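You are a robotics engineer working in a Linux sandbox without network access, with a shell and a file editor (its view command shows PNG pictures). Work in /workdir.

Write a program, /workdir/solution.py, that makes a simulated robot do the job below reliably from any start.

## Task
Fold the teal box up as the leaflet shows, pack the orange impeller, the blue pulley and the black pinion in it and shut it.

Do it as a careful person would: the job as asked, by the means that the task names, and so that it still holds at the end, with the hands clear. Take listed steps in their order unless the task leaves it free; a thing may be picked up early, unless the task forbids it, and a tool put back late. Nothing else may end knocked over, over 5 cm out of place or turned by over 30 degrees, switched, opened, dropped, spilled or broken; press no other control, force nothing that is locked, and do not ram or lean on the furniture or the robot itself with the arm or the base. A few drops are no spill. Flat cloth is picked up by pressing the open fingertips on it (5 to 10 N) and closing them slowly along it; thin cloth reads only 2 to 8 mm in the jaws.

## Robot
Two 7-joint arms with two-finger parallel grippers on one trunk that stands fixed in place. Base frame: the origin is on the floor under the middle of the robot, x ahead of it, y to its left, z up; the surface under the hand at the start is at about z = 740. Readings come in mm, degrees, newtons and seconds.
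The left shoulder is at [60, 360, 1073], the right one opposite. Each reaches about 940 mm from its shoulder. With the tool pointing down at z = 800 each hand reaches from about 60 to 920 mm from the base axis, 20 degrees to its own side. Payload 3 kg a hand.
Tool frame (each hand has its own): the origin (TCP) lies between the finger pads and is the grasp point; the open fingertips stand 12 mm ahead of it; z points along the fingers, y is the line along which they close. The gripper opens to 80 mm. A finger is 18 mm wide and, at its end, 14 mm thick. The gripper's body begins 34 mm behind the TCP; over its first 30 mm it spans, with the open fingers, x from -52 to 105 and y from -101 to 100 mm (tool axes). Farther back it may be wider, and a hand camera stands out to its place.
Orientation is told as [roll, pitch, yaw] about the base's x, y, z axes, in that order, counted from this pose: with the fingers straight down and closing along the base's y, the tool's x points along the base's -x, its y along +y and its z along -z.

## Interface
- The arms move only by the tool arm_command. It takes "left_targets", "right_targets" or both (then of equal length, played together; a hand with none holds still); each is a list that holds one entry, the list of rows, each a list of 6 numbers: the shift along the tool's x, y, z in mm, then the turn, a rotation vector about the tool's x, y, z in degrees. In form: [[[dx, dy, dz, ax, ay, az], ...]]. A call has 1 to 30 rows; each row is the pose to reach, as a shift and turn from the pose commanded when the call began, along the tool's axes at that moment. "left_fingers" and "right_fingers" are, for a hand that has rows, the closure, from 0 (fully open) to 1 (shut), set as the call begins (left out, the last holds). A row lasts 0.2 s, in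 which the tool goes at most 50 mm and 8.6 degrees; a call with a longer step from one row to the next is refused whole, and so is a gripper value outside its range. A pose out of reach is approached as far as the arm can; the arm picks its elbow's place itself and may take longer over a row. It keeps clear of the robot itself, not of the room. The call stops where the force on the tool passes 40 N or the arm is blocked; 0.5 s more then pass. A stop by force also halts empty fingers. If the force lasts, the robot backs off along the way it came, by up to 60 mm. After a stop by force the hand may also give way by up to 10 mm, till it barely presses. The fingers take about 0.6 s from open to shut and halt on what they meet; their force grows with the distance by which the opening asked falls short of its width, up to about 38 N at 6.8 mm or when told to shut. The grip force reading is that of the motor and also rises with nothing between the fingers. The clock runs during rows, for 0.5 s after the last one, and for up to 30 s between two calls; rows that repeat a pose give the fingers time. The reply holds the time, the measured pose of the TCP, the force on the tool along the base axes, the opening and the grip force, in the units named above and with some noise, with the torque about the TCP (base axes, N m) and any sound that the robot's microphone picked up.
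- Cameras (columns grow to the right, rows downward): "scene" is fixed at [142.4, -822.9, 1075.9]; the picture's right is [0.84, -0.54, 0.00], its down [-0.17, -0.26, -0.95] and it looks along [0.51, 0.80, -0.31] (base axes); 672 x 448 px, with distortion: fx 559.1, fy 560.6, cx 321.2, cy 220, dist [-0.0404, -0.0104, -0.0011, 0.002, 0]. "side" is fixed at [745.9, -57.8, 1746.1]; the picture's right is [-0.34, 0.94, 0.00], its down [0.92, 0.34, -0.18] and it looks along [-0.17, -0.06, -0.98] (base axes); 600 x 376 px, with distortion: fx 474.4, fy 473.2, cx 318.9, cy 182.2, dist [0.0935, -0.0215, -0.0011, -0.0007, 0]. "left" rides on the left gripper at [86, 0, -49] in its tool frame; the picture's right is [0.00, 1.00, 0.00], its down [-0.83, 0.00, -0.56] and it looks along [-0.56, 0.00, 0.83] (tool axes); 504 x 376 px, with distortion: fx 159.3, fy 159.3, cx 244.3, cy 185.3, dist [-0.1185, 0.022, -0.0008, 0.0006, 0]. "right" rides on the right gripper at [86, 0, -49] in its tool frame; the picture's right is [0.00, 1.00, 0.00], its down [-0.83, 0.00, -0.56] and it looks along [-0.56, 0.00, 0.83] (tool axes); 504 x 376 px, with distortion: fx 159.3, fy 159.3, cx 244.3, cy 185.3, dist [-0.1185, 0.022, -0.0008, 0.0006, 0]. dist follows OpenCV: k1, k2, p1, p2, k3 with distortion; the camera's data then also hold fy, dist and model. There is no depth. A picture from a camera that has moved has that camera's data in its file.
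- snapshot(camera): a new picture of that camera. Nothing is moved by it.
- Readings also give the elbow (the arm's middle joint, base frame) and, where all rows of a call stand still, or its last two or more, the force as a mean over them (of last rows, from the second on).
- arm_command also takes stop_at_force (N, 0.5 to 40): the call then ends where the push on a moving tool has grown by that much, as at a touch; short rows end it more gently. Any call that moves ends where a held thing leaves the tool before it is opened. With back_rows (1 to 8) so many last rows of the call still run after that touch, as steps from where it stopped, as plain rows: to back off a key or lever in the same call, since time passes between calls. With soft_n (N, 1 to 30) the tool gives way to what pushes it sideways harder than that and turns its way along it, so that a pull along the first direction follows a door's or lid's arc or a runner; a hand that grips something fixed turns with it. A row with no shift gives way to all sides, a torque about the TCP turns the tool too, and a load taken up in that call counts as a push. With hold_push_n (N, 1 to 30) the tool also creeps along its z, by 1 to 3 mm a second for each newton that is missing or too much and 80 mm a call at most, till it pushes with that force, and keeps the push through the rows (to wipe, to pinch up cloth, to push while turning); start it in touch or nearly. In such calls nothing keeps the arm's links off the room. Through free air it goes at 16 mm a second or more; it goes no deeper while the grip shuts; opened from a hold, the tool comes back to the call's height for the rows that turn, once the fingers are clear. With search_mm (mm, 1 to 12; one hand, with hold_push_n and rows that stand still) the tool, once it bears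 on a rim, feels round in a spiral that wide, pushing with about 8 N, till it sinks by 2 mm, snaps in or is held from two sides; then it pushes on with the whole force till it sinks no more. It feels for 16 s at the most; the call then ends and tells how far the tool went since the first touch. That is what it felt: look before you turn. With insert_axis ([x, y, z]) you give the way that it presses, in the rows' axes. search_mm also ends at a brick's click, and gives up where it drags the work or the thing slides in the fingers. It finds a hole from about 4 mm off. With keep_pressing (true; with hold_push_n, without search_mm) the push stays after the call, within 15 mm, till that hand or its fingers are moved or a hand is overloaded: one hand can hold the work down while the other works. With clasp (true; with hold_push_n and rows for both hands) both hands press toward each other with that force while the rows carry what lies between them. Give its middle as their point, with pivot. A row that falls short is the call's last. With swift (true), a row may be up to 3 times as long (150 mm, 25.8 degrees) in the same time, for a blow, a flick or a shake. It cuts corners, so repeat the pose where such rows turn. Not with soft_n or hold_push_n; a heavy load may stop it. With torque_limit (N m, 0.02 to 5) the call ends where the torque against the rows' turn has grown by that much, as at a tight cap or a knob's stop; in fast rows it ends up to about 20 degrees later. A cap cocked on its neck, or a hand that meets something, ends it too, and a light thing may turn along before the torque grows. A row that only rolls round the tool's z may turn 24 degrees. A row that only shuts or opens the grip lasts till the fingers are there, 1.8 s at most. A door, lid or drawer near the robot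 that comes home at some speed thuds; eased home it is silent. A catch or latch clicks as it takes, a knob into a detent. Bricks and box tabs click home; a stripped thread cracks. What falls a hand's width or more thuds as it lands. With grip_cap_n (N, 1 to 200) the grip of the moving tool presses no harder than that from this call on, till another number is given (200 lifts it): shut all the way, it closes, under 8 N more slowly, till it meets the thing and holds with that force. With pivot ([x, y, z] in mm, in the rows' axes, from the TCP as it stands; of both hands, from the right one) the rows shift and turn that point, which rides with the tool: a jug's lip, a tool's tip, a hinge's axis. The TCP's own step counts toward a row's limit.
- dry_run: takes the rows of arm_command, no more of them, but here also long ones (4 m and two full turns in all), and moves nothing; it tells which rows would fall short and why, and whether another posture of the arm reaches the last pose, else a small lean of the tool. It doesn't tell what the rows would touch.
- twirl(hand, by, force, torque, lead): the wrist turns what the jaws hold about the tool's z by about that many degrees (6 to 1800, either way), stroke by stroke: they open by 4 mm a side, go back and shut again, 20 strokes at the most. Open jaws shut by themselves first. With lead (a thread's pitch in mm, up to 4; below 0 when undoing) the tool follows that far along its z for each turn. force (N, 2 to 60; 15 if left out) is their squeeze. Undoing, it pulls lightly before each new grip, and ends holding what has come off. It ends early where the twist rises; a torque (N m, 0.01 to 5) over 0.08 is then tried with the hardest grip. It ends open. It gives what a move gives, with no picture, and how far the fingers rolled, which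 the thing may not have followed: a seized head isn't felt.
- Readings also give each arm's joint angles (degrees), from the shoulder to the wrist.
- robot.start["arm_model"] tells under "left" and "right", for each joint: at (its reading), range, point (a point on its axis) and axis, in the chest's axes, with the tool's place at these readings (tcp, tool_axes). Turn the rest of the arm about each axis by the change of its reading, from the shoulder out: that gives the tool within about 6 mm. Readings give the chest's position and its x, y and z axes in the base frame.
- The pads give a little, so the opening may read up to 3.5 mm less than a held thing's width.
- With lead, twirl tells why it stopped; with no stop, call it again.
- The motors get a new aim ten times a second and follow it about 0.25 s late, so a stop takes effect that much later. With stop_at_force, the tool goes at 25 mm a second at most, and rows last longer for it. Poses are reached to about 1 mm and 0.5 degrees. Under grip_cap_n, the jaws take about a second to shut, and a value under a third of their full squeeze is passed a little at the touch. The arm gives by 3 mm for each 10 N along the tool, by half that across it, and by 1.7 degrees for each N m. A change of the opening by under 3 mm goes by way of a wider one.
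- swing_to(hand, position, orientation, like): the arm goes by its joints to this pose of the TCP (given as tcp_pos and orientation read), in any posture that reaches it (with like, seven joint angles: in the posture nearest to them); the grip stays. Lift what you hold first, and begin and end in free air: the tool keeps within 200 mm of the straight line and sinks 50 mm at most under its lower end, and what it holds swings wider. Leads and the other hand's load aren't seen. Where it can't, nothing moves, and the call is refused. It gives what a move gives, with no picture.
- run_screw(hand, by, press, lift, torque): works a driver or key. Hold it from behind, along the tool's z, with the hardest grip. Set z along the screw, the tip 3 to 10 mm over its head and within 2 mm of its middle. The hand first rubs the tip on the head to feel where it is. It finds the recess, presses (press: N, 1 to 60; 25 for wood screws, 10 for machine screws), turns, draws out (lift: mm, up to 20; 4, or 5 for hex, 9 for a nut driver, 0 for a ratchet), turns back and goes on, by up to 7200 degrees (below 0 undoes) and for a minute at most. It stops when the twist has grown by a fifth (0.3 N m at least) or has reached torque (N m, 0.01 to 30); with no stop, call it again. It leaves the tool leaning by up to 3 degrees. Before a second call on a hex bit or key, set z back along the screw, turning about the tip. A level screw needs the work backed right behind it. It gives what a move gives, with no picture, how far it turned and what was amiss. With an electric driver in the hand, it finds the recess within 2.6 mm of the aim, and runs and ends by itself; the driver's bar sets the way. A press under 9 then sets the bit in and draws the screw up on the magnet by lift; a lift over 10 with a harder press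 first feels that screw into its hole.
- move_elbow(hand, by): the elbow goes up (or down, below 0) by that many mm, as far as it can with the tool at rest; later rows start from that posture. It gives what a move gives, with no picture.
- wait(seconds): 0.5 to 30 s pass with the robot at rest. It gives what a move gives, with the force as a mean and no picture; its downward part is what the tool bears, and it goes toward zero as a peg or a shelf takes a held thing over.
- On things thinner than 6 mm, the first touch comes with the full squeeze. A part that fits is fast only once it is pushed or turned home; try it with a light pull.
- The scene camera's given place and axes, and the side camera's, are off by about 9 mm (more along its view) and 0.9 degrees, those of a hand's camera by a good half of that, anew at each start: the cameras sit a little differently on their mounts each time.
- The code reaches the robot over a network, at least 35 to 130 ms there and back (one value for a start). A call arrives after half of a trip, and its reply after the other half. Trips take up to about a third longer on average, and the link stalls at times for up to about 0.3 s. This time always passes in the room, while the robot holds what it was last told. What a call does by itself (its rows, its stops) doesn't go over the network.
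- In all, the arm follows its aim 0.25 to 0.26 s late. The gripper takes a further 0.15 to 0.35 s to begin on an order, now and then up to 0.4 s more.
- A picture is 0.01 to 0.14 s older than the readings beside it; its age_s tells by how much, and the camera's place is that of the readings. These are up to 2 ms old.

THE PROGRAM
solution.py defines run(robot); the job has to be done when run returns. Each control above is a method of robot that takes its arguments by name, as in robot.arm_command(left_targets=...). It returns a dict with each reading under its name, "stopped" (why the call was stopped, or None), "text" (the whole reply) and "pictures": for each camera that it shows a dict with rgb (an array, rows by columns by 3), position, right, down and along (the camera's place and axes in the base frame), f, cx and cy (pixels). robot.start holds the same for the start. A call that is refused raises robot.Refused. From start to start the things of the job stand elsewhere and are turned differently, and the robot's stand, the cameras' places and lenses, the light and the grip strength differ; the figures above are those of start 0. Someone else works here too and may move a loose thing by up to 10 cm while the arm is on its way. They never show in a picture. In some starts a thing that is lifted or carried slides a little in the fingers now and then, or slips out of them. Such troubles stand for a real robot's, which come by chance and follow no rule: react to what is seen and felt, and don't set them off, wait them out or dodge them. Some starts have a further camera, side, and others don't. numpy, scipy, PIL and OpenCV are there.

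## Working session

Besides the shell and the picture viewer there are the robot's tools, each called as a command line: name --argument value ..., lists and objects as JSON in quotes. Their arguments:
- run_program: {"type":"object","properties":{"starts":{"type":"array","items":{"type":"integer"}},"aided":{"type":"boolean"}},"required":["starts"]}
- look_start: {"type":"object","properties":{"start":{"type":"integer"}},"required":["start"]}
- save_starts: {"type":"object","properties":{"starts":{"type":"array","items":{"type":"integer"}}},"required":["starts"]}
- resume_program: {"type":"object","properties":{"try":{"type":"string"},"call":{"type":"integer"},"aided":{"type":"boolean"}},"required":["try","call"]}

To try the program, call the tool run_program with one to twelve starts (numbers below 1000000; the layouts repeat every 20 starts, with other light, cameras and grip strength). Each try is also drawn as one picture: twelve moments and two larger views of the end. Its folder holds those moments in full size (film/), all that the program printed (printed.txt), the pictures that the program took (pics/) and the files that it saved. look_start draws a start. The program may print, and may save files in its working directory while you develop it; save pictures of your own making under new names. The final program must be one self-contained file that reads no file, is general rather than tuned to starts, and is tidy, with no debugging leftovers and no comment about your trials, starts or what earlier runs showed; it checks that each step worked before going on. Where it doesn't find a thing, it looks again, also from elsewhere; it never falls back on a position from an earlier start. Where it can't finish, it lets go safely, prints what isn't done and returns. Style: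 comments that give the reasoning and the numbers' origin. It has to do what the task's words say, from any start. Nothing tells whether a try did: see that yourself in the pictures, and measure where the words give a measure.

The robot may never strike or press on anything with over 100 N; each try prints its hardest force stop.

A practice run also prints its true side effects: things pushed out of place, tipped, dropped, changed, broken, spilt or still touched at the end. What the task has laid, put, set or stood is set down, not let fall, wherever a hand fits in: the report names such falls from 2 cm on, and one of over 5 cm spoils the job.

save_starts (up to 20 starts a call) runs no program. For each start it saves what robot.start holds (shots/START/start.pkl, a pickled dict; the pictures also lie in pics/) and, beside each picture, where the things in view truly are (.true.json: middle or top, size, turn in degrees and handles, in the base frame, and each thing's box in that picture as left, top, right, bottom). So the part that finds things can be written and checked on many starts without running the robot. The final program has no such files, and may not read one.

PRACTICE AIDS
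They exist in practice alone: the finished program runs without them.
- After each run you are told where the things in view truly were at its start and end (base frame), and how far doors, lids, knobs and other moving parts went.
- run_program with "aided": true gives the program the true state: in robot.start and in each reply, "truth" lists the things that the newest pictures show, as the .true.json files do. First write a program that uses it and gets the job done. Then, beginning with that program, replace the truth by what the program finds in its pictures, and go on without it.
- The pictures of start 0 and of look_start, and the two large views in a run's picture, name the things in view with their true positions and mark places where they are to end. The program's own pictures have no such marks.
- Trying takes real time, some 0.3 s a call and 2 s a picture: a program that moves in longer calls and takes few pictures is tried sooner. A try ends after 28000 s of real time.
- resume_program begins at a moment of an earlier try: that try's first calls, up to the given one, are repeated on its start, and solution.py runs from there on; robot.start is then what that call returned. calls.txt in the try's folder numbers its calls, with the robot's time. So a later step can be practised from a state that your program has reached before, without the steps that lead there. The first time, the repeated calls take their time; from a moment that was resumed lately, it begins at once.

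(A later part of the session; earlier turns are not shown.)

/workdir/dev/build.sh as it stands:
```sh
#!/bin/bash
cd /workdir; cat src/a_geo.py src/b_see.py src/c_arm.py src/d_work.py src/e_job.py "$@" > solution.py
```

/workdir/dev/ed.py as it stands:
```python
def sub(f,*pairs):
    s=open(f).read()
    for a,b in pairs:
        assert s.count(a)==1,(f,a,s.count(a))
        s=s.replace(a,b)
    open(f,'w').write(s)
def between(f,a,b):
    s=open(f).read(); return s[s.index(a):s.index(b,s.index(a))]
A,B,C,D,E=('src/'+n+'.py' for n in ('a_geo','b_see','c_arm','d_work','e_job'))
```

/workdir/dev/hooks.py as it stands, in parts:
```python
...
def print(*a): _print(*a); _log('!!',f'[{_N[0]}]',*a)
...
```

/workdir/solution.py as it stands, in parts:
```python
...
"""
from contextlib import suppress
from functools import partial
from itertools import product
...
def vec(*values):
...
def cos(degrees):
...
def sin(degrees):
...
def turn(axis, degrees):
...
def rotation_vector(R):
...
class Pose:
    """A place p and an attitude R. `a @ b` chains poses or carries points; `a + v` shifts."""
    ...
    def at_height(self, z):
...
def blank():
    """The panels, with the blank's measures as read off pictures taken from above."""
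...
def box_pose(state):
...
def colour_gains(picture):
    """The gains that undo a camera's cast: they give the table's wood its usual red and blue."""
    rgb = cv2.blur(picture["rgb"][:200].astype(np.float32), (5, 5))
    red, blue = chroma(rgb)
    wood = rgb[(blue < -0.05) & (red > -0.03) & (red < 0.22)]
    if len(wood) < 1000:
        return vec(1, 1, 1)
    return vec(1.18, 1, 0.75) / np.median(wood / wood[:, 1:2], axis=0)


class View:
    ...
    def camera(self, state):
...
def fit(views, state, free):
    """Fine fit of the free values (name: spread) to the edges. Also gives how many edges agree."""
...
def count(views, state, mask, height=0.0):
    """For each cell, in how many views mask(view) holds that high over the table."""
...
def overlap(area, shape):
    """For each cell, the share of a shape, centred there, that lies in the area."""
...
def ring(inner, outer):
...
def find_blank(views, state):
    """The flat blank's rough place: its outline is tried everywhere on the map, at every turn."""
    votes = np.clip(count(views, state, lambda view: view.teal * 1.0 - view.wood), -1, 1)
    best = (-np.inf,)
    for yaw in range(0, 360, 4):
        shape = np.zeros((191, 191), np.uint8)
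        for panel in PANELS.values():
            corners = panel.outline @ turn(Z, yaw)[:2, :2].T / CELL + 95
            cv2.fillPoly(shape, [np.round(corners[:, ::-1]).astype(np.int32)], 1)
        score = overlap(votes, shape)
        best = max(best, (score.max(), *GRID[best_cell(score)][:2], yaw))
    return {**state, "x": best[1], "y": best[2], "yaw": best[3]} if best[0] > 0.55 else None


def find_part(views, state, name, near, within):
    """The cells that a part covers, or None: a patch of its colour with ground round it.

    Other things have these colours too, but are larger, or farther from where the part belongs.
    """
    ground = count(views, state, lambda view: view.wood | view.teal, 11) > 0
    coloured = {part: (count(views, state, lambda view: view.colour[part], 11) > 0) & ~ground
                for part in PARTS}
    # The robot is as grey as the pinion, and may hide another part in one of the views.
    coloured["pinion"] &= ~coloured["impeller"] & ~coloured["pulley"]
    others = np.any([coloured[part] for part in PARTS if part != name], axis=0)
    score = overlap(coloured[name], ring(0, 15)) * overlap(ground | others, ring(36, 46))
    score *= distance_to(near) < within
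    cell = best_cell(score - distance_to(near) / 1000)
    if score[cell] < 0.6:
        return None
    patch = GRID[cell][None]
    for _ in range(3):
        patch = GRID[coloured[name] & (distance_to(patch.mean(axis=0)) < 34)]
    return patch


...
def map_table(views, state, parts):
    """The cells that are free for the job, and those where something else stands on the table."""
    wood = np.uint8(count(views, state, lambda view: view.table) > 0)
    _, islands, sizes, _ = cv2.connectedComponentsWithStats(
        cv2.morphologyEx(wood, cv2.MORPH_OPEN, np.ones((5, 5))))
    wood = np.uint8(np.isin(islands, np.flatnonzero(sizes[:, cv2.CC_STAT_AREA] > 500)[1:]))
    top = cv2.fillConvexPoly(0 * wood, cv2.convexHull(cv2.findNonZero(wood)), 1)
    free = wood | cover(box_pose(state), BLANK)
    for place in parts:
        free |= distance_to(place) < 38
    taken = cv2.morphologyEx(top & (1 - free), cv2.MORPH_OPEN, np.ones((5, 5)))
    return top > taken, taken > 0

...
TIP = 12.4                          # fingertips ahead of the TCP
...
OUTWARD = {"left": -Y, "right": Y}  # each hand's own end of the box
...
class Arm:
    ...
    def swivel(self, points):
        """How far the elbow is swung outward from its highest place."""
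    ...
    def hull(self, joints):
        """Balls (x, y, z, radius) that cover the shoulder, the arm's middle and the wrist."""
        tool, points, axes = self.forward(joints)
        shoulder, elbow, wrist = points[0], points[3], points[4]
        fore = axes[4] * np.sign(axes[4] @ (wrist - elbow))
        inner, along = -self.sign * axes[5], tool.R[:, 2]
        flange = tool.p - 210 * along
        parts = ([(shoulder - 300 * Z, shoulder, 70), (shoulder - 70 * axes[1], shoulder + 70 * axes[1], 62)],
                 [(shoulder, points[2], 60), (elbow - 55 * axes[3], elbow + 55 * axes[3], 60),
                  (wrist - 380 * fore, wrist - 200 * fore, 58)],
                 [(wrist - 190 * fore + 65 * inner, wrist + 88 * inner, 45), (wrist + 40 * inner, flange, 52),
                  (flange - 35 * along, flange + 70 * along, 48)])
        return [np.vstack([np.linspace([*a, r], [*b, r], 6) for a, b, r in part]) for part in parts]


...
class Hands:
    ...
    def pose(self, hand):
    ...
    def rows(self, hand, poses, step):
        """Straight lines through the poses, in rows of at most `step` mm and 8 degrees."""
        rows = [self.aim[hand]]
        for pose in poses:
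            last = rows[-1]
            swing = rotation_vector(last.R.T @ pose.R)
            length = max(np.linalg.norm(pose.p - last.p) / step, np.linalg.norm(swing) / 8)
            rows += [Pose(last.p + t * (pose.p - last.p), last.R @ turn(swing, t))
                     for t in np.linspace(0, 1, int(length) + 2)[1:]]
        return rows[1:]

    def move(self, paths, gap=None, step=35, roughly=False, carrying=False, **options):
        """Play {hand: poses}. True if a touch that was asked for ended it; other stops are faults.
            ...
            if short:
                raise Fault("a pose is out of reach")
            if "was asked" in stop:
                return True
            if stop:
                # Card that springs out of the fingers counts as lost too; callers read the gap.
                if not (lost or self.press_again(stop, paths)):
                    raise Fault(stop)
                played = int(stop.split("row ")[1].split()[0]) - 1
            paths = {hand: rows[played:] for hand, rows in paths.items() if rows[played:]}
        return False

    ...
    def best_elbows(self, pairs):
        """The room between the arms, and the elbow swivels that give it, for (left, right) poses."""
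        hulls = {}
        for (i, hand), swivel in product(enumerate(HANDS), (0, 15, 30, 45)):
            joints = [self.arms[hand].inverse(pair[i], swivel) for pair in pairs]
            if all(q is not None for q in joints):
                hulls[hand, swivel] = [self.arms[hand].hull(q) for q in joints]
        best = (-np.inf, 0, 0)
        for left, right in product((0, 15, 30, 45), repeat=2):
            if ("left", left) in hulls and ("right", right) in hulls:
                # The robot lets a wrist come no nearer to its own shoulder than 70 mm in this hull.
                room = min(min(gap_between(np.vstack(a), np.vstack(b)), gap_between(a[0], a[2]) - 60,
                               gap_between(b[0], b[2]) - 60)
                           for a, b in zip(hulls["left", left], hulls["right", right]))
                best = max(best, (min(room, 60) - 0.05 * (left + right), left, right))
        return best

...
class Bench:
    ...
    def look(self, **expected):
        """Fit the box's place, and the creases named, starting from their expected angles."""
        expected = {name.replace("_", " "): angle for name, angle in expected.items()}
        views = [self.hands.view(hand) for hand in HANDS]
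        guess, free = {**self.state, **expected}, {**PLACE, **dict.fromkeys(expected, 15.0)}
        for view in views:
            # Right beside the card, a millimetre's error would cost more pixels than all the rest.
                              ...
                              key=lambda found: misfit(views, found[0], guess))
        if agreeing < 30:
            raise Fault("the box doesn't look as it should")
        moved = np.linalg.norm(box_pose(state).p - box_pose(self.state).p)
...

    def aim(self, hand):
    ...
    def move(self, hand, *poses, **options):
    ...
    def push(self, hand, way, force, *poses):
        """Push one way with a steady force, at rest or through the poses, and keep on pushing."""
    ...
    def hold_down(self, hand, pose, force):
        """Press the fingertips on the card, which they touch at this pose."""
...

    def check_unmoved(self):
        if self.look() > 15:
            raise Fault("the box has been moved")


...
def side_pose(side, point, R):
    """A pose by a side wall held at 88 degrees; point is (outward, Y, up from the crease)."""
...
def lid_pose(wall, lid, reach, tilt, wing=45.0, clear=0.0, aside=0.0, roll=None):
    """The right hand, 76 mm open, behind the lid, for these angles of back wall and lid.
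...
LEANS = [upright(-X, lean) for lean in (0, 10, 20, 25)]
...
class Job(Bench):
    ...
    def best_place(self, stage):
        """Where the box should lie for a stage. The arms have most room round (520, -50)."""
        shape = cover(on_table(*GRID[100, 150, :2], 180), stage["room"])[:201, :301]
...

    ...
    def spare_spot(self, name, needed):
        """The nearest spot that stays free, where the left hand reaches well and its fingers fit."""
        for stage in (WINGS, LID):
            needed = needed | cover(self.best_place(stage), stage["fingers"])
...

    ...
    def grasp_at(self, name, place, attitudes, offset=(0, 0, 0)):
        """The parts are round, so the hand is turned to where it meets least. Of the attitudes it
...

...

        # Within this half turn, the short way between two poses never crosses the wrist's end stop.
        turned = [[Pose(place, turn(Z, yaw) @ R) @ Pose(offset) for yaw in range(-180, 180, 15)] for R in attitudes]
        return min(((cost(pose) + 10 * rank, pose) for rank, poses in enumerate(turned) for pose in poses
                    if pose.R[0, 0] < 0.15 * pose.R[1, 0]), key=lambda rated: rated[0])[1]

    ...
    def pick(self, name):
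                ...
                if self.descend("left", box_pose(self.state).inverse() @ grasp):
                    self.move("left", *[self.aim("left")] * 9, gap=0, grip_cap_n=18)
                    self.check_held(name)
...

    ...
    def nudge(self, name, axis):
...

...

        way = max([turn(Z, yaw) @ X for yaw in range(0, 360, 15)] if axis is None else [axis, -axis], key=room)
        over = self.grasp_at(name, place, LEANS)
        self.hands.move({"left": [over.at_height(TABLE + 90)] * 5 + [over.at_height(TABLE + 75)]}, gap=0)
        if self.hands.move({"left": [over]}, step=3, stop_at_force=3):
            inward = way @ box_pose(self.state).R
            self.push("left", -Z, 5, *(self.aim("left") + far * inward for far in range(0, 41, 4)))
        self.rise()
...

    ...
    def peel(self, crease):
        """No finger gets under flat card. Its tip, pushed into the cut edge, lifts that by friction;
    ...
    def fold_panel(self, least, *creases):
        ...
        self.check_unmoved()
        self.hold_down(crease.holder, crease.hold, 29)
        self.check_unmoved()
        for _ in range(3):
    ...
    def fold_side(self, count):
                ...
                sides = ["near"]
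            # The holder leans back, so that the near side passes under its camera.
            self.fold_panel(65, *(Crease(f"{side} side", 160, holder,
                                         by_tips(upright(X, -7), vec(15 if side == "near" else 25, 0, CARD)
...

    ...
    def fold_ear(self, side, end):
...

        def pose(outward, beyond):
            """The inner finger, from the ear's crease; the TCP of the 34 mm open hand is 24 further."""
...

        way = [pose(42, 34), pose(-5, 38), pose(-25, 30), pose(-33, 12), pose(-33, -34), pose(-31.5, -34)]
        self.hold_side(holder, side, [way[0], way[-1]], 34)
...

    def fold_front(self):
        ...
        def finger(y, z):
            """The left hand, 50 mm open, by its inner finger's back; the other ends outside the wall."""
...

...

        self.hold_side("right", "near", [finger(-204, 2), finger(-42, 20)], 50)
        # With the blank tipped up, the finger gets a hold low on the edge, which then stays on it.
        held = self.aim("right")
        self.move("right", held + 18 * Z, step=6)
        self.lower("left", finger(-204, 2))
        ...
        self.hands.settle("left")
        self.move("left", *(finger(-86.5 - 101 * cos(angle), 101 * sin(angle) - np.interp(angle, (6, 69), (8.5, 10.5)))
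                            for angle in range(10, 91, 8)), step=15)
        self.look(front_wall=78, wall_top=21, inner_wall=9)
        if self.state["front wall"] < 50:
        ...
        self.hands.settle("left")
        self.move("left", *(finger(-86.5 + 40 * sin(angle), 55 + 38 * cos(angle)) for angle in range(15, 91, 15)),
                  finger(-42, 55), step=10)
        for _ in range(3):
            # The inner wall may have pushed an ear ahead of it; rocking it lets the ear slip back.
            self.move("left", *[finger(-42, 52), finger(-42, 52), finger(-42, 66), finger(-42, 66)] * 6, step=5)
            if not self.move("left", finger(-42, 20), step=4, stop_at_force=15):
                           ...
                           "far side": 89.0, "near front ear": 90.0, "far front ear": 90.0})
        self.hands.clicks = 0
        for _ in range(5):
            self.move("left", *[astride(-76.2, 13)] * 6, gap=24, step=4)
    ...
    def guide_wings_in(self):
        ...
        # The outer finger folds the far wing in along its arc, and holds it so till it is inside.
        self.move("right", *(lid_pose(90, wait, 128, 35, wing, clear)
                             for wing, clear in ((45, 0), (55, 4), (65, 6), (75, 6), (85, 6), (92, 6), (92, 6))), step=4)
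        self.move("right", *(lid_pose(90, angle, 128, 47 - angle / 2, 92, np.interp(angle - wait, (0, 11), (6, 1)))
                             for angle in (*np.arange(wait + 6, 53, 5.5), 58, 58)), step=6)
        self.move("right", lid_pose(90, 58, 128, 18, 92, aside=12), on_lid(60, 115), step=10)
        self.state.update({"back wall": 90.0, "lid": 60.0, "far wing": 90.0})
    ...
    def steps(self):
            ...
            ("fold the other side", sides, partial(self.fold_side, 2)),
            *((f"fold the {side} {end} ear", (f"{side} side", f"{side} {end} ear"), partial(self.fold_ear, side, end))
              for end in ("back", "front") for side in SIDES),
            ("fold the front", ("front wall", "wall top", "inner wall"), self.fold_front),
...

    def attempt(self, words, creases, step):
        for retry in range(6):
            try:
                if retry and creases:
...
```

```bash
cd /workdir; ls dev/v | head -50; ls dev | tr '\n' ' '
```

```text
a.png
b.png
D.pkl b.sh build.sh cl.py cl2.py cl3.py col.py e1.py e2.py e3.py e4.py e5.py e6.py e7.py e8.py e9.py e_wings.py ed.py hooks.py kin.py lay.py lg.sh lib.py lib2.py log.sh mk.sh mont.py rect0.py rect1.py s1.py sol_066.py sol_067.py sol_068.py sol_072.py t1.py t10.py t11.py t12.py t13.py t14.py t15.py t16.py t17.py t18.py t19.py t2.py t20.py t21.py t22.py t23.py t24.py t25.pkl t25.py t3.py t4.py t5.py t6.py t7.py t8.py t9.py tail.py tr.py tv.py v v1.py vb.sh vl.py x.sh x1.py x2.py x3.py 
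```

```bash
cd /workdir; python - <<'E'
import cv2,glob,json,numpy as np
exec(''.join(open(f'src/{f}.py').read() for f in 'a_geo b_see'.split()))
# find a hand picture that shows the leaflet large: most bright neutral pixels
best=[]
for f in glob.glob('runs/072_start157/pics/*_left.png')+glob.glob('runs/072_start157/pics/*_right.png')+glob.glob('runs/072_start161/pics/*_right.png')+glob.glob('runs/00[1-4]*/pics/*t.png'):
    im=cv2.imread(f)[:265].astype(int); m=(im.min(2)>135)&(np.ptp(im,axis=2)<28); best.append((m.sum(),f))
best.sort(reverse=True); print(best[:6])
cv2.imwrite('dev/v/a.png',np.hstack([cv2.resize(cv2.imread(f),None,fx=1.9,fy=1.9,interpolation=cv2.INTER_CUBIC) for _,f in best[:2]]))
E
```

```text
[(np.int64(37582), 'runs/002_start2/pics/002_right.png'), (np.int64(36011), 'runs/004_start2/pics/000_left.png'), (np.int64(36011), 'runs/003_start2/pics/000_left.png'), (np.int64(36011), 'runs/002_start2/pics/000_left.png'), (np.int64(18460), 'runs/072_start161/pics/495_right.png'), (np.int64(18409), 'runs/072_start161/pics/002_right.png')]
```

View /workdir/dev/v/a.png

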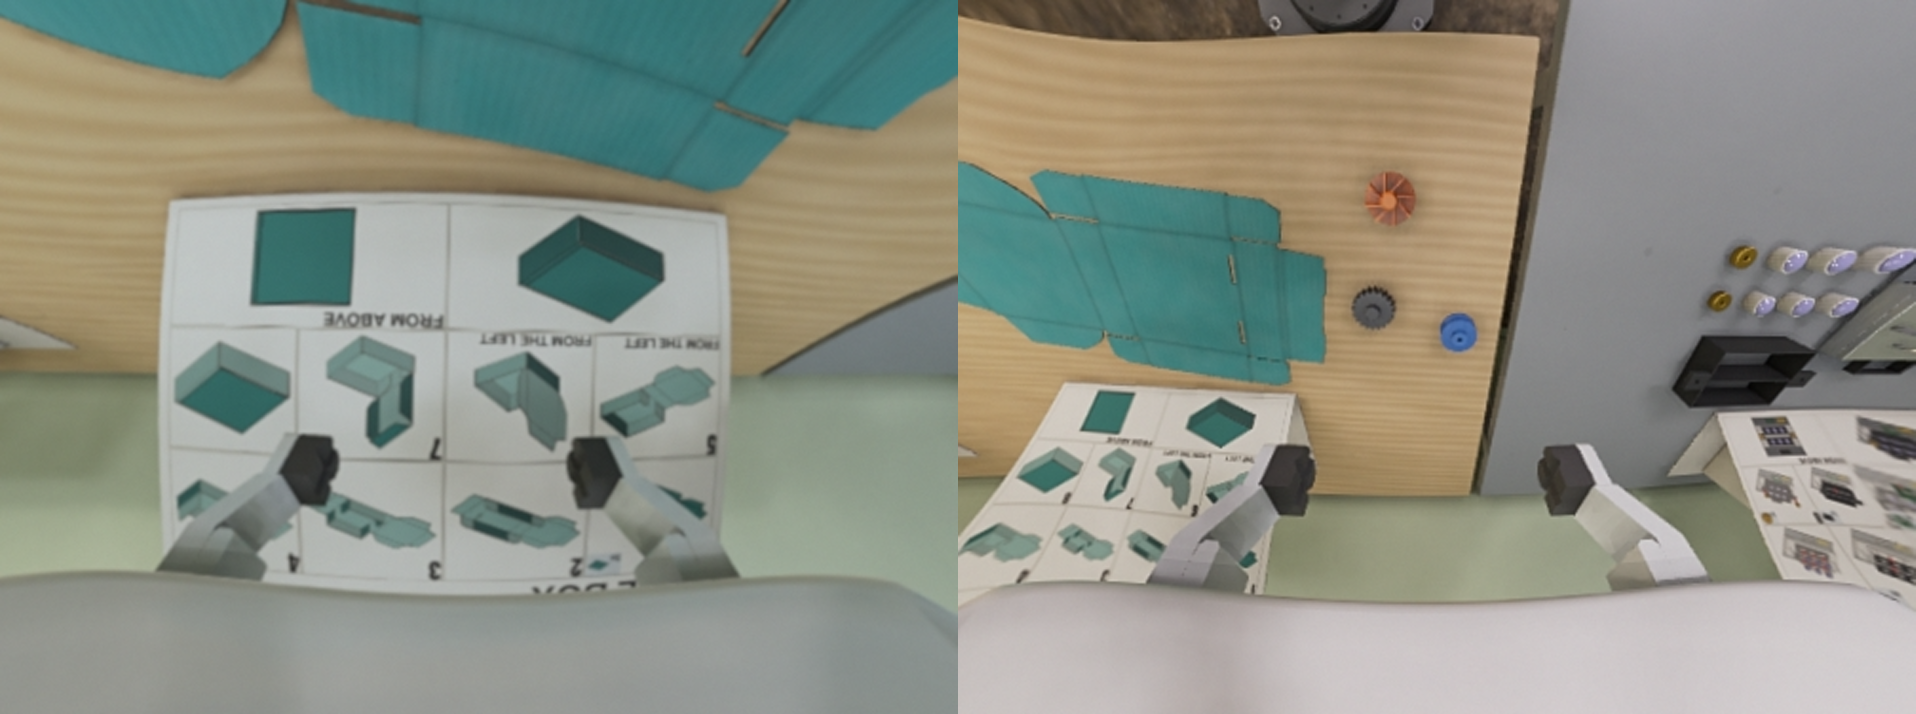

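```bash
cd /workdir; python - <<'E'
exec(open('dev/ed.py').read())
sub(A,("from contextlib import suppress\n","import re\nfrom contextlib import suppress\n"))
sub(B,
('''        if len(wood) < 1000:''','''        if len(wood) < 1000:''') if False else ('''    return vec(1.18, 1, 0.75) / np.median''','''    return vec(1.18, 1, 0.75) / np.median'''),
('''    return {**state, "x": best[1], "y": best[2], "yaw": best[3]} if best[0] > 0.55 else None''',
 '''    # A score of 0.55 allows for the arms hiding nearly half of the blank.
    return {**state, "x": best[1], "y": best[2], "yaw": best[3]} if best[0] > 0.55 else None'''),
('''    score = overlap(coloured[name], ring(0, 15))''','''    # The parts' radii, 23 to 26 mm, lie between the disc of colour and the ring of ground.
    score = overlap(coloured[name], ring(0, 15))'''),
('''    """The cells that are free for the job, and those where something else stands on the table."""''',
 '''    """The cells that are free for the job, and those where something else stands on the table.
    The table's top is the hull of the large patches of wood; specks under 20 mm don't count."""'''))
sub(C,
('''        """Balls (x, y, z, radius) that cover the shoulder, the arm's middle and the wrist."""''',
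 '''        """Balls (x, y, z, radius) that cover the shoulder, the arm's middle and the wrist. They are
        sized so that the robot's own guard between the arms sets in at a gap of about 10 mm."""'''),
('''        """Straight lines through the poses, in rows of at most `step` mm and 8 degrees."""''',
 '''        """Straight lines through the poses, in rows of at most `step` mm and 8 (of 8.6) degrees."""'''),
('''                played = int(stop.split("row ")[1].split()[0]) - 1''','''                played = min([played, *(int(row) - 1 for row in re.findall(r"in row (\\d+)", stop))])'''),
('''                best = max(best, (min(room, 60)''','''                # Room beyond 60 mm is worth less than elbows that stay up.
                best = max(best, (min(room, 60)'''))
sub(D,
('''        if agreeing < 30:''','''        if agreeing < 30:  # 150 mm of outline'''),
('''    def check_unmoved(self):
''','''    def check_unmoved(self):
        """A small shift is taken up by the new fit; after a larger one the step is planned anew."""
'''))
sub(E,
('''        """Where the box should lie for a stage. The arms have most room round (520, -50)."""''',
 '''        """Where the box should lie for a stage. The arms have most room round (520, -50); a
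        hundredth of the stage's room blocked weighs as much as 200 mm from there."""'''),
('''        """The nearest spot that stays free, where the left hand reaches well and its fingers fit."""''',
 '''        """The nearest spot that stays free, where the left hand reaches well and its fingers fit.
        A part needs 32 mm round its middle, and the open fingers twice that."""'''),
('''        turned = [[Pose(place, turn(Z, yaw) @ R) @ Pose(offset) for yaw in range(-180, 180, 15)] for R in attitudes]
''','''        turned = [[Pose(place, turn(Z, yaw) @ R) @ Pose(offset) for yaw in range(-180, 180, 15)]
                  for R in attitudes]
'''),
('''                    self.move("left", *[self.aim("left")] * 9, gap=0, grip_cap_n=18)''',
 '''                    # A harder grip would press the pads on to the rim, and the part would stick.
                    self.move("left", *[self.aim("left")] * 9, gap=0, grip_cap_n=18)'''),
('''            inward = way @ box_pose(self.state).R
            self.push("left", -Z, 5, *(self.aim("left") + far * inward for far in range(0, 41, 4)))''',
 '''            stride = 4 * way @ box_pose(self.state).R
            self.push("left", -Z, 5, *(self.aim("left") + i * stride for i in range(11)))'''),
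('''        way = max([turn(Z, yaw) @ X for yaw in range(0, 360, 15)] if axis is None else [axis, -axis], key=room)
        over = self.grasp_at(name, place, LEANS)
''','''        ways = [turn(Z, yaw) @ X for yaw in range(0, 360, 15)] if axis is None else [axis, -axis]
        way, over = max(ways, key=room), self.grasp_at(name, place, LEANS)
'''),
('''        self.hold_down(crease.holder, crease.hold, 29)
''','''        # Friction under the holder has to bear the peel's 10 N.
        self.hold_down(crease.holder, crease.hold, 29)
'''),
('''        for _ in range(3):
            if self.state[name] < 8:
                self.peel(crease)''','''        # From 8 degrees on, the edge is 6 mm off the table and the fingertip gets behind it.
        for _ in range(3):
            if self.state[name] < 8:
                self.peel(crease)'''),
('''            # The holder leans back, so that the near side passes under its camera.
''','''            # Folded to 160 degrees, a side rests at 80. The holder leans back, so that the near
            # side passes under its camera.
'''),
('''        way = [pose(42, 34),''','''        # The finger circles the crease at two thirds of the ear's 60 mm, and ends with the ear and
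        # the side between the jaws.
        way = [pose(42, 34),'''),
('''        # With the blank tipped up, the finger gets a hold low on the edge, which then stays on it.
''','''        # With the blank tipped up, the finger gets a hold low on the edge, which then stays on it.
        # It starts 8 mm before the tabs.
'''),
('''        self.move("left", *(finger(-86.5 - 101 * cos(angle), 101 * sin(angle) - np.interp(angle, (6, 69), (8.5, 10.5)))
                            for angle in range(10, 91, 8)), step=15)
''','''        # The edge is 106.5 mm from the front's crease; an arc of 101 keeps the finger pressing on it.
        arc = [finger(-86.5 - 101 * cos(angle), 101 * sin(angle) - np.interp(angle, (6, 69), (8.5, 10.5)))
               for angle in range(10, 91, 8)]
        self.move("left", *arc, step=15)
'''),
('''        self.move("left", *(finger(-86.5 + 40 * sin(angle), 55 + 38 * cos(angle)) for angle in range(15, 91, 15)),
                  finger(-42, 55), step=10)
''','''        # The second arc goes round the front wall's top, 55 mm up, till the inner wall lies level.
        arc = [finger(-86.5 + 40 * sin(angle), 55 + 38 * cos(angle)) for angle in range(15, 91, 15)]
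        self.move("left", *arc, finger(-42, 55), step=10)
'''),
('''            self.move("left", *[finger(-42, 52), finger(-42, 52), finger(-42, 66), finger(-42, 66)] * 6, step=5)''',
 '''            self.move("left", *(finger(-42, z) for z in (52, 52, 66, 66) * 6), step=5)'''),
('''        self.hands.clicks = 0
''','''        # The jaws squeeze the double wall, whose middle is at -83.2, till both tabs have clicked.
        self.hands.clicks = 0
'''),
('''        self.move("right", *(lid_pose(90, wait, 128, 35, wing, clear)
                             for wing, clear in ((45, 0), (55, 4), (65, 6), (75, 6), (85, 6), (92, 6), (92, 6))), step=4)
        self.move("right", *(lid_pose(90, angle, 128, 47 - angle / 2, 92, np.interp(angle - wait, (0, 11), (6, 1)))
                             for angle in (*np.arange(wait + 6, 53, 5.5), 58, 58)), step=6)
''','''        self.move("right", *(lid_pose(90, wait, 128, 35, wing, np.interp(wing, (45, 55, 65), (0, 4, 6)))
                             for wing in (45, 55, 65, 75, 85, 92, 92)), step=4)
        arc = [lid_pose(90, angle, 128, 47 - angle / 2, 92, np.interp(angle - wait, (0, 11), (6, 1)))
               for angle in (*np.arange(wait + 6, 53, 5.5), 58, 58)]
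        self.move("right", *arc, step=6)
'''),
('''            *((f"fold the {side} {end} ear", (f"{side} side", f"{side} {end} ear"), partial(self.fold_ear, side, end))
              for end''','''            *((f"fold the {side} {end} ear", (f"{side} side", f"{side} {end} ear"),
               partial(self.fold_ear, side, end)) for end'''),
('''    def attempt(self, words, creases, step):
''','''    def attempt(self, words, creases, step):
        """Do a step. After a fault it lets go, looks at what the try has left, and begins again."""
'''))
E
bash dev/build.sh; awk 'length>112{print FNR": "length": "$0}' solution.py; python -c "import solution"; python - <<'E'
import ast,re
src=open('/workdir/solution.py').read(); t=ast.parse(src)
names=set(n.name for n in ast.walk(t) if isinstance(n,(ast.FunctionDef,ast.ClassDef)))|set(x.id for n in t.body if isinstance(n,ast.Assign) for tt in n.targets for x in ast.walk(tt) if isinstance(x,ast.Name))
print([n for n in names if len(re.findall(r'\b'+n+r'\b',src))<2])
E
grep -niE "trial|run [0-9]|start [0-9]|debug|truth|open\(" solution.py
```

```text
483: 113:             return np.r_[(pose.p - tool.p) / 5, rotation_vector(pose.R @ tool.R.T), swivel - self.swivel(points)]
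1228: 116:             return side_pose(side, (outward + 24) * X + (83.2 + beyond) * OUTWARD[hand] + 23 * Z - TIP * R[:, 2], R)
1398: 117:         self.move("right", (first + 45 * Y).at_height(self.aim("right").p[2]), first + 45 * Y, first + 4 * Y, gap=76)
['__matmul__', '__add__']
305:    def errors(trial_values, pairs, scale):
306:        trial = {**state, **dict(zip(free, trial_values))}
307:        off = np.concatenate([(view.project(trial, points[found]) * normals).sum(axis=1) - target
309:                              in zip(views, rims(trial, [view.given.p for view in views]), pairs)])
312:                     2 * (trial_values - first) / spread]
```

```bash
cd /workdir; python - <<'E'
exec(open('dev/ed.py').read())
sub(C,('''            return np.r_[(pose.p - tool.p) / 5, rotation_vector(pose.R @ tool.R.T), swivel - self.swivel(points)]''',
'''            return np.r_[(pose.p - tool.p) / 5, rotation_vector(pose.R @ tool.R.T),
                         swivel - self.swivel(points)]'''))
sub(E,('''            return side_pose(side, (outward + 24) * X + (83.2 + beyond) * OUTWARD[hand] + 23 * Z - TIP * R[:, 2], R)''',
'''            tips = (outward + 24) * X + (83.2 + beyond) * OUTWARD[hand] + 23 * Z
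            return side_pose(side, tips - TIP * R[:, 2], R)'''),
('''        self.move("right", (first + 45 * Y).at_height(self.aim("right").p[2]), first + 45 * Y, first + 4 * Y, gap=76)''',
'''        beyond = first + 45 * Y
        self.move("right", beyond.at_height(self.aim("right").p[2]), beyond, first + 4 * Y, gap=76)'''))
s=open(B).read(); s=s.replace('trial_values','numbers').replace('trial','varied'); open(B,'w').write(s)
E
bash dev/build.sh; python -c "import solution"; awk 'length>112{print FNR": "length}' solution.py; cp solution.py dev/sol_076.py; cp -r src dev/src_076
```

```text
(no output)
```

run_program --starts '[200,201,202,203,204,205,206,207,208,209,210,211]'

```text
start 200: the program ran to its end; ended at 878 s after 538 calls; force stops 1, the hardest at 40 N; side effects: none; picture: runs/076_start200/film.png
truly, at the start (base frame, mm): teal box middle [643.0, -149.0, 741.0], turned 155.0 degrees; orange impeller middle [558.0, 134.0, 752.0], turned -69.0 degrees; teal box inside top [643.0, -150.0, 743.0], turned 155.0 degrees; blue pulley middle [665.0, 211.0, 753.0], turned 180.0 degrees; black pinion middle [635.0, 109.0, 753.0], turned -95.0 degrees; teal box back wall middle [596.0, -251.0, 741.0], turned to -0.0 degrees (shut 90.0, open 0.0); teal box right back ear middle [499.0, -205.0, 741.0], turned to 0.0 degrees (shut 90.0, open 0.0); teal box lid middle [551.0, -348.0, 741.0], turned to 0.0 degrees (shut 90.0, open 0.0); teal box left back ear middle [693.0, -295.0, 741.0], turned to 0.0 degrees (shut 90.0, open 0.0); teal box right side middle [546.0, -104.0, 741.0], turned to -0.0 degrees (shut 90.0, open 0.0); teal box right lid wing middle [462.0, -310.0, 741.0], turned to 0.0 degrees (shut 90.0, open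 0.0); teal box left side middle [740.0, -194.0, 741.0], turned to -0.0 degrees (shut 90.0, open 0.0); teal box left lid wing middle [638.0, -392.0, 741.0], turned to 0.0 degrees (shut 90.0, open 0.0); teal box right front ear middle [593.0, -2.0, 741.0], turned to -0.0 degrees (shut 90.0, open 0.0); teal box front wall middle [690.0, -47.0, 741.0], turned to -0.0 degrees (shut 90.0, open 0.0); teal box lid flap middle [508.0, -441.0, 741.0], turned to 0.0 degrees (shut 90.0, open 0.0)
truly, at the end (base frame, mm): teal box middle [568.0, -49.0, 741.0], turned -178.0 degrees; orange impeller middle [602.0, -62.0, 755.0], turned -68.0 degrees; teal box inside top [568.0, -51.0, 743.0], turned -178.0 degrees; blue pulley middle [567.0, -11.0, 756.0], turned 92.0 degrees; black pinion middle [535.0, -64.0, 756.0], turned -93.0 degrees; teal box wall top middle [566.0, 34.0, 793.0], turned to 81.2 degrees (shut 90.0, open 0.0); teal box front wall middle [565.0, 38.0, 767.0], turned to 89.5 degrees (shut 90.0, open 0.0); teal box right front ear middle [513.0, 33.0, 767.0], turned to 89.6 degrees (shut 90.0, open 0.0); teal box inner wall middle [566.0, 31.0, 768.0], turned to 97.9 degrees (shut 90.0, open 0.0); teal box lid flap middle [566.0, 27.0, 765.0], turned to 88.6 degrees (shut 90.0, open 0.0); teal box left front ear middle [618.0, 36.0, 767.0], turned to 89.6 degrees (shut 90.0, open 0.0); teal box back wall middle [571.0, -135.0, 767.0], turned to 90.6 degrees (shut 90.0, open 0.0); teal box lid middle [568.0, -54.0, 789.0], turned to 91.8 degrees (shut 90.0, open 0.0); teal box left back ear middle [624.0, -129.0, 767.0], turned to 93.0 degrees (shut 90.0, open 0.0); teal box right lid wing middle [492.0, -54.0, 769.0], turned to 92.3 degrees (shut 90.0, open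 0.0); teal box right side middle [487.0, -52.0, 767.0], turned to 89.6 degrees (shut 90.0, open 0.0)
truly, parts that move: teal box back wall turns from 90 (shut) to 0 (open) degrees: -0 at the start, -0.6 to 90.6 on the way, 90.6 at the end; teal box right back ear turns from 90 (shut) to 0 (open) degrees: 0 at the start, -28.9 to 172 on the way, 93.5 at the end; teal box lid turns from 90 (shut) to 0 (open) degrees: 0 at the start, -1 to 91.8 on the way, 91.8 at the end; teal box left back ear turns from 90 (shut) to 0 (open) degrees: 0 at the start, -23.9 to 172 on the way, 93 at the end; teal box right side turns from 90 (shut) to 0 (open) degrees: -0 at the start, -0 to 147.5 on the way, 89.6 at the end; teal box right lid wing turns from 90 (shut) to 0 (open) degrees: 0 at the start, 0 to 172 on the way, 92.3 at the end; teal box left side turns from 90 (shut) to 0 (open) degrees: -0 at the start, -0 to 145.5 on the way, 89.6 at the end; teal box left lid wing turns from 90 (shut) to 0 (open) degrees: 0 at the start, 0 to 91.3 on the way, 87.9 at the end
The box is packed and shut.

start 201: the program ran to its end; ended at 881 s after 568 calls; force stops 0; side effects: none; picture: runs/076_start201/film.png
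truly, at the start (base frame, mm): teal box middle [450.0, -61.0, 742.0], turned -168.0 degrees; orange impeller middle [746.0, 129.0, 752.0], turned 30.0 degrees; teal box inside top [451.0, -63.0, 743.0], turned -168.0 degrees; blue pulley middle [499.0, 186.0, 753.0], turned 100.0 degrees; black pinion middle [607.0, 115.0, 753.0], turned -79.0 degrees; box leaflet middle [788.0, -185.0, 873.0], turned -85.0 degrees; teal box left back ear middle [579.0, -147.0, 742.0], turned to -0.0 degrees (shut 90.0, open 0.0); teal box left lid wing middle [593.0, -257.0, 741.0], turned to 0.0 degrees (shut 90.0, open 0.0); teal box back wall middle [474.0, -171.0, 742.0], turned to -0.1 degrees (shut 90.0, open 0.0); teal box lid middle [498.0, -275.0, 741.0], turned to 0.1 degrees (shut 90.0, open 0.0); teal box left side middle [555.0, -38.0, 742.0], turned to -0.0 degrees (shut 90.0, open 0.0); teal box lid flap middle [520.0, -375.0, 741.0], turned to -0.0 degrees (shut 90.0, open 0.0); teal box left front ear middle [530.0, 72.0, 742.0], turned to 0.0 degrees (shut 90.0, open 0.0); teal box right lid wing middle [404.0, -299.0, 741.0], turned to 0.0 degrees (shut 90.0, open 0.0); teal box right back ear middle [370.0, -193.0, 742.0], turned to -0.0 degrees (shut 90.0, open 0.0); teal box inner wall middle [414.0, 105.0, 742.0], turned to 0.0 degrees (shut 90.0, open 0.0)
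truly, at the end (base frame, mm): teal box middle [493.0, -45.0, 741.0], turned -178.0 degrees; orange impeller middle [525.0, -61.0, 755.0], turned 76.0 degrees; teal box inside top [493.0, -47.0, 743.0], turned -178.0 degrees; blue pulley middle [492.0, -11.0, 756.0], turned 11.0 degrees; black pinion middle [461.0, -63.0, 756.0], turned -78.0 degrees; teal box wall top middle [491.0, 38.0, 793.0], turned to 82.0 degrees (shut 90.0, open 0.0); teal box front wall middle [491.0, 42.0, 767.0], turned to 89.5 degrees (shut 90.0, open 0.0); teal box inner wall middle [491.0, 35.0, 768.0], turned to 97.1 degrees (shut 90.0, open 0.0); teal box left front ear middle [543.0, 40.0, 767.0], turned to 89.6 degrees (shut 90.0, open 0.0); teal box lid flap middle [491.0, 31.0, 765.0], turned to 88.6 degrees (shut 90.0, open 0.0); teal box right front ear middle [439.0, 37.0, 767.0], turned to 89.6 degrees (shut 90.0, open 0.0); teal box back wall middle [496.0, -131.0, 767.0], turned to 90.6 degrees (shut 90.0, open 0.0); teal box lid middle [494.0, -50.0, 789.0], turned to 91.8 degrees (shut 90.0, open 0.0); teal box right back ear middle [443.0, -128.0, 767.0], turned to 92.7 degrees (shut 90.0, open 0.0); teal box left back ear middle [549.0, -125.0, 767.0], turned to 93.0 degrees (shut 90.0, open 0.0); teal box left lid wing middle [571.0, -45.0, 769.0], turned to 87.9 degrees (shut 90.0, open 0.0)
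truly, parts that move: teal box left back ear turns from 90 (shut) to 0 (open) degrees: -0 at the start, -28.9 to 172 on the way, 93 at the end; teal box left lid wing turns from 90 (shut) to 0 (open) degrees: 0 at the start, 0 to 92.4 on the way, 87.9 at the end; teal box back wall turns from 90 (shut) to 0 (open) degrees: -0.1 at the start, -0.3 to 90.6 on the way, 90.6 at the end; teal box lid turns from 90 (shut) to 0 (open) degrees: 0.1 at the start, -1 to 91.8 on the way, 91.8 at the end; teal box left side turns from 90 (shut) to 0 (open) degrees: -0 at the start, -0 to 147.5 on the way, 89.6 at the end; teal box lid flap turns from 90 (shut) to 0 (open) degrees: -0 at the start, -0 to 152.8 on the way, 88.6 at the end; teal box left front ear turns from 90 (shut) to 0 (open) degrees: 0 at the start, -29 to 151.1 on the way, 89.6 at the end; teal box right lid wing turns from 90 (shut) to 0 (open) degrees: 0 at the start, 0 to 172 on the way, 91.9 at the end
The box is packed and shut.

start 202: the program ran to its end; ended at 944 s after 601 calls; force stops 0; side effects: none; picture: runs/076_start202/film.png
truly, at the start (base frame, mm): teal box middle [580.0, -120.0, 742.0], turned 170.0 degrees; orange impeller middle [476.0, 163.0, 752.0], turned 87.0 degrees; teal box inside top [580.0, -122.0, 743.0], turned 170.0 degrees; blue pulley middle [633.0, 244.0, 753.0], turned -96.0 degrees; black pinion middle [599.0, 138.0, 753.0], turned -170.0 degrees; teal box back wall middle [561.0, -231.0, 742.0], turned to -0.1 degrees (shut 90.0, open 0.0); teal box left back ear middle [667.0, -248.0, 742.0], turned to -0.0 degrees (shut 90.0, open 0.0); box leaflet middle [835.0, -209.0, 873.0], turned -92.0 degrees; teal box left side middle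 [686.0, -138.0, 742.0], turned to -0.0 degrees (shut 90.0, open 0.0); teal box lid middle [543.0, -336.0, 741.0], turned to 0.1 degrees (shut 90.0, open 0.0); teal box left lid wing middle [638.0, -356.0, 741.0], turned to 0.0 degrees (shut 90.0, open 0.0); teal box right back ear middle [456.0, -212.0, 742.0], turned to -0.0 degrees (shut 90.0, open 0.0); teal box right side middle [474.0, -102.0, 742.0], turned to -0.0 degrees (shut 90.0, open 0.0); teal box right lid wing middle [447.0, -323.0, 741.0], turned to 0.0 degrees (shut 90.0, open 0.0); teal box front wall middle [599.0, -9.0, 742.0], turned to 0.0 degrees (shut 90.0, open 0.0); teal box left front ear middle [705.0, -27.0, 742.0], turned to 0.0 degrees (shut 90.0, open 0.0)
truly, at the end (base frame, mm): teal box middle [520.0, -44.0, 741.0], turned -179.0 degrees; orange impeller middle [554.0, -57.0, 755.0], turned 135.0 degrees; teal box inside top [520.0, -45.0, 743.0], turned -179.0 degrees; blue pulley middle [512.0, -7.0, 756.0], turned 175.0 degrees; black pinion middle [489.0, -60.0, 756.0], turned -138.0 degrees; teal box wall top middle [518.0, 40.0, 793.0], turned to 80.0 degrees (shut 90.0, open 0.0); teal box front wall middle [518.0, 43.0, 767.0], turned to 89.5 degrees (shut 90.0, open 0.0); teal box inner wall middle [518.0, 36.0, 769.0], turned to 99.1 degrees (shut 90.0, open 0.0); teal box lid flap middle [519.0, 33.0, 765.0], turned to 88.5 degrees (shut 90.0, open 0.0); teal box left front ear middle [571.0, 41.0, 767.0], turned to 89.6 degrees (shut 90.0, open 0.0); teal box right front ear middle [466.0, 38.0, 767.0], turned to 89.6 degrees (shut 90.0, open 0.0); teal box back wall middle [523.0, -130.0, 767.0], turned to 90.5 degrees (shut 90.0, open 0.0); teal box lid middle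 [521.0, -48.0, 789.0], turned to 91.8 degrees (shut 90.0, open 0.0); teal box right back ear middle [469.0, -127.0, 767.0], turned to 92.9 degrees (shut 90.0, open 0.0); teal box left back ear middle [576.0, -125.0, 767.0], turned to 90.8 degrees (shut 90.0, open 0.0); teal box left lid wing middle [598.0, -44.0, 769.0], turned to 87.9 degrees (shut 90.0, open 0.0)
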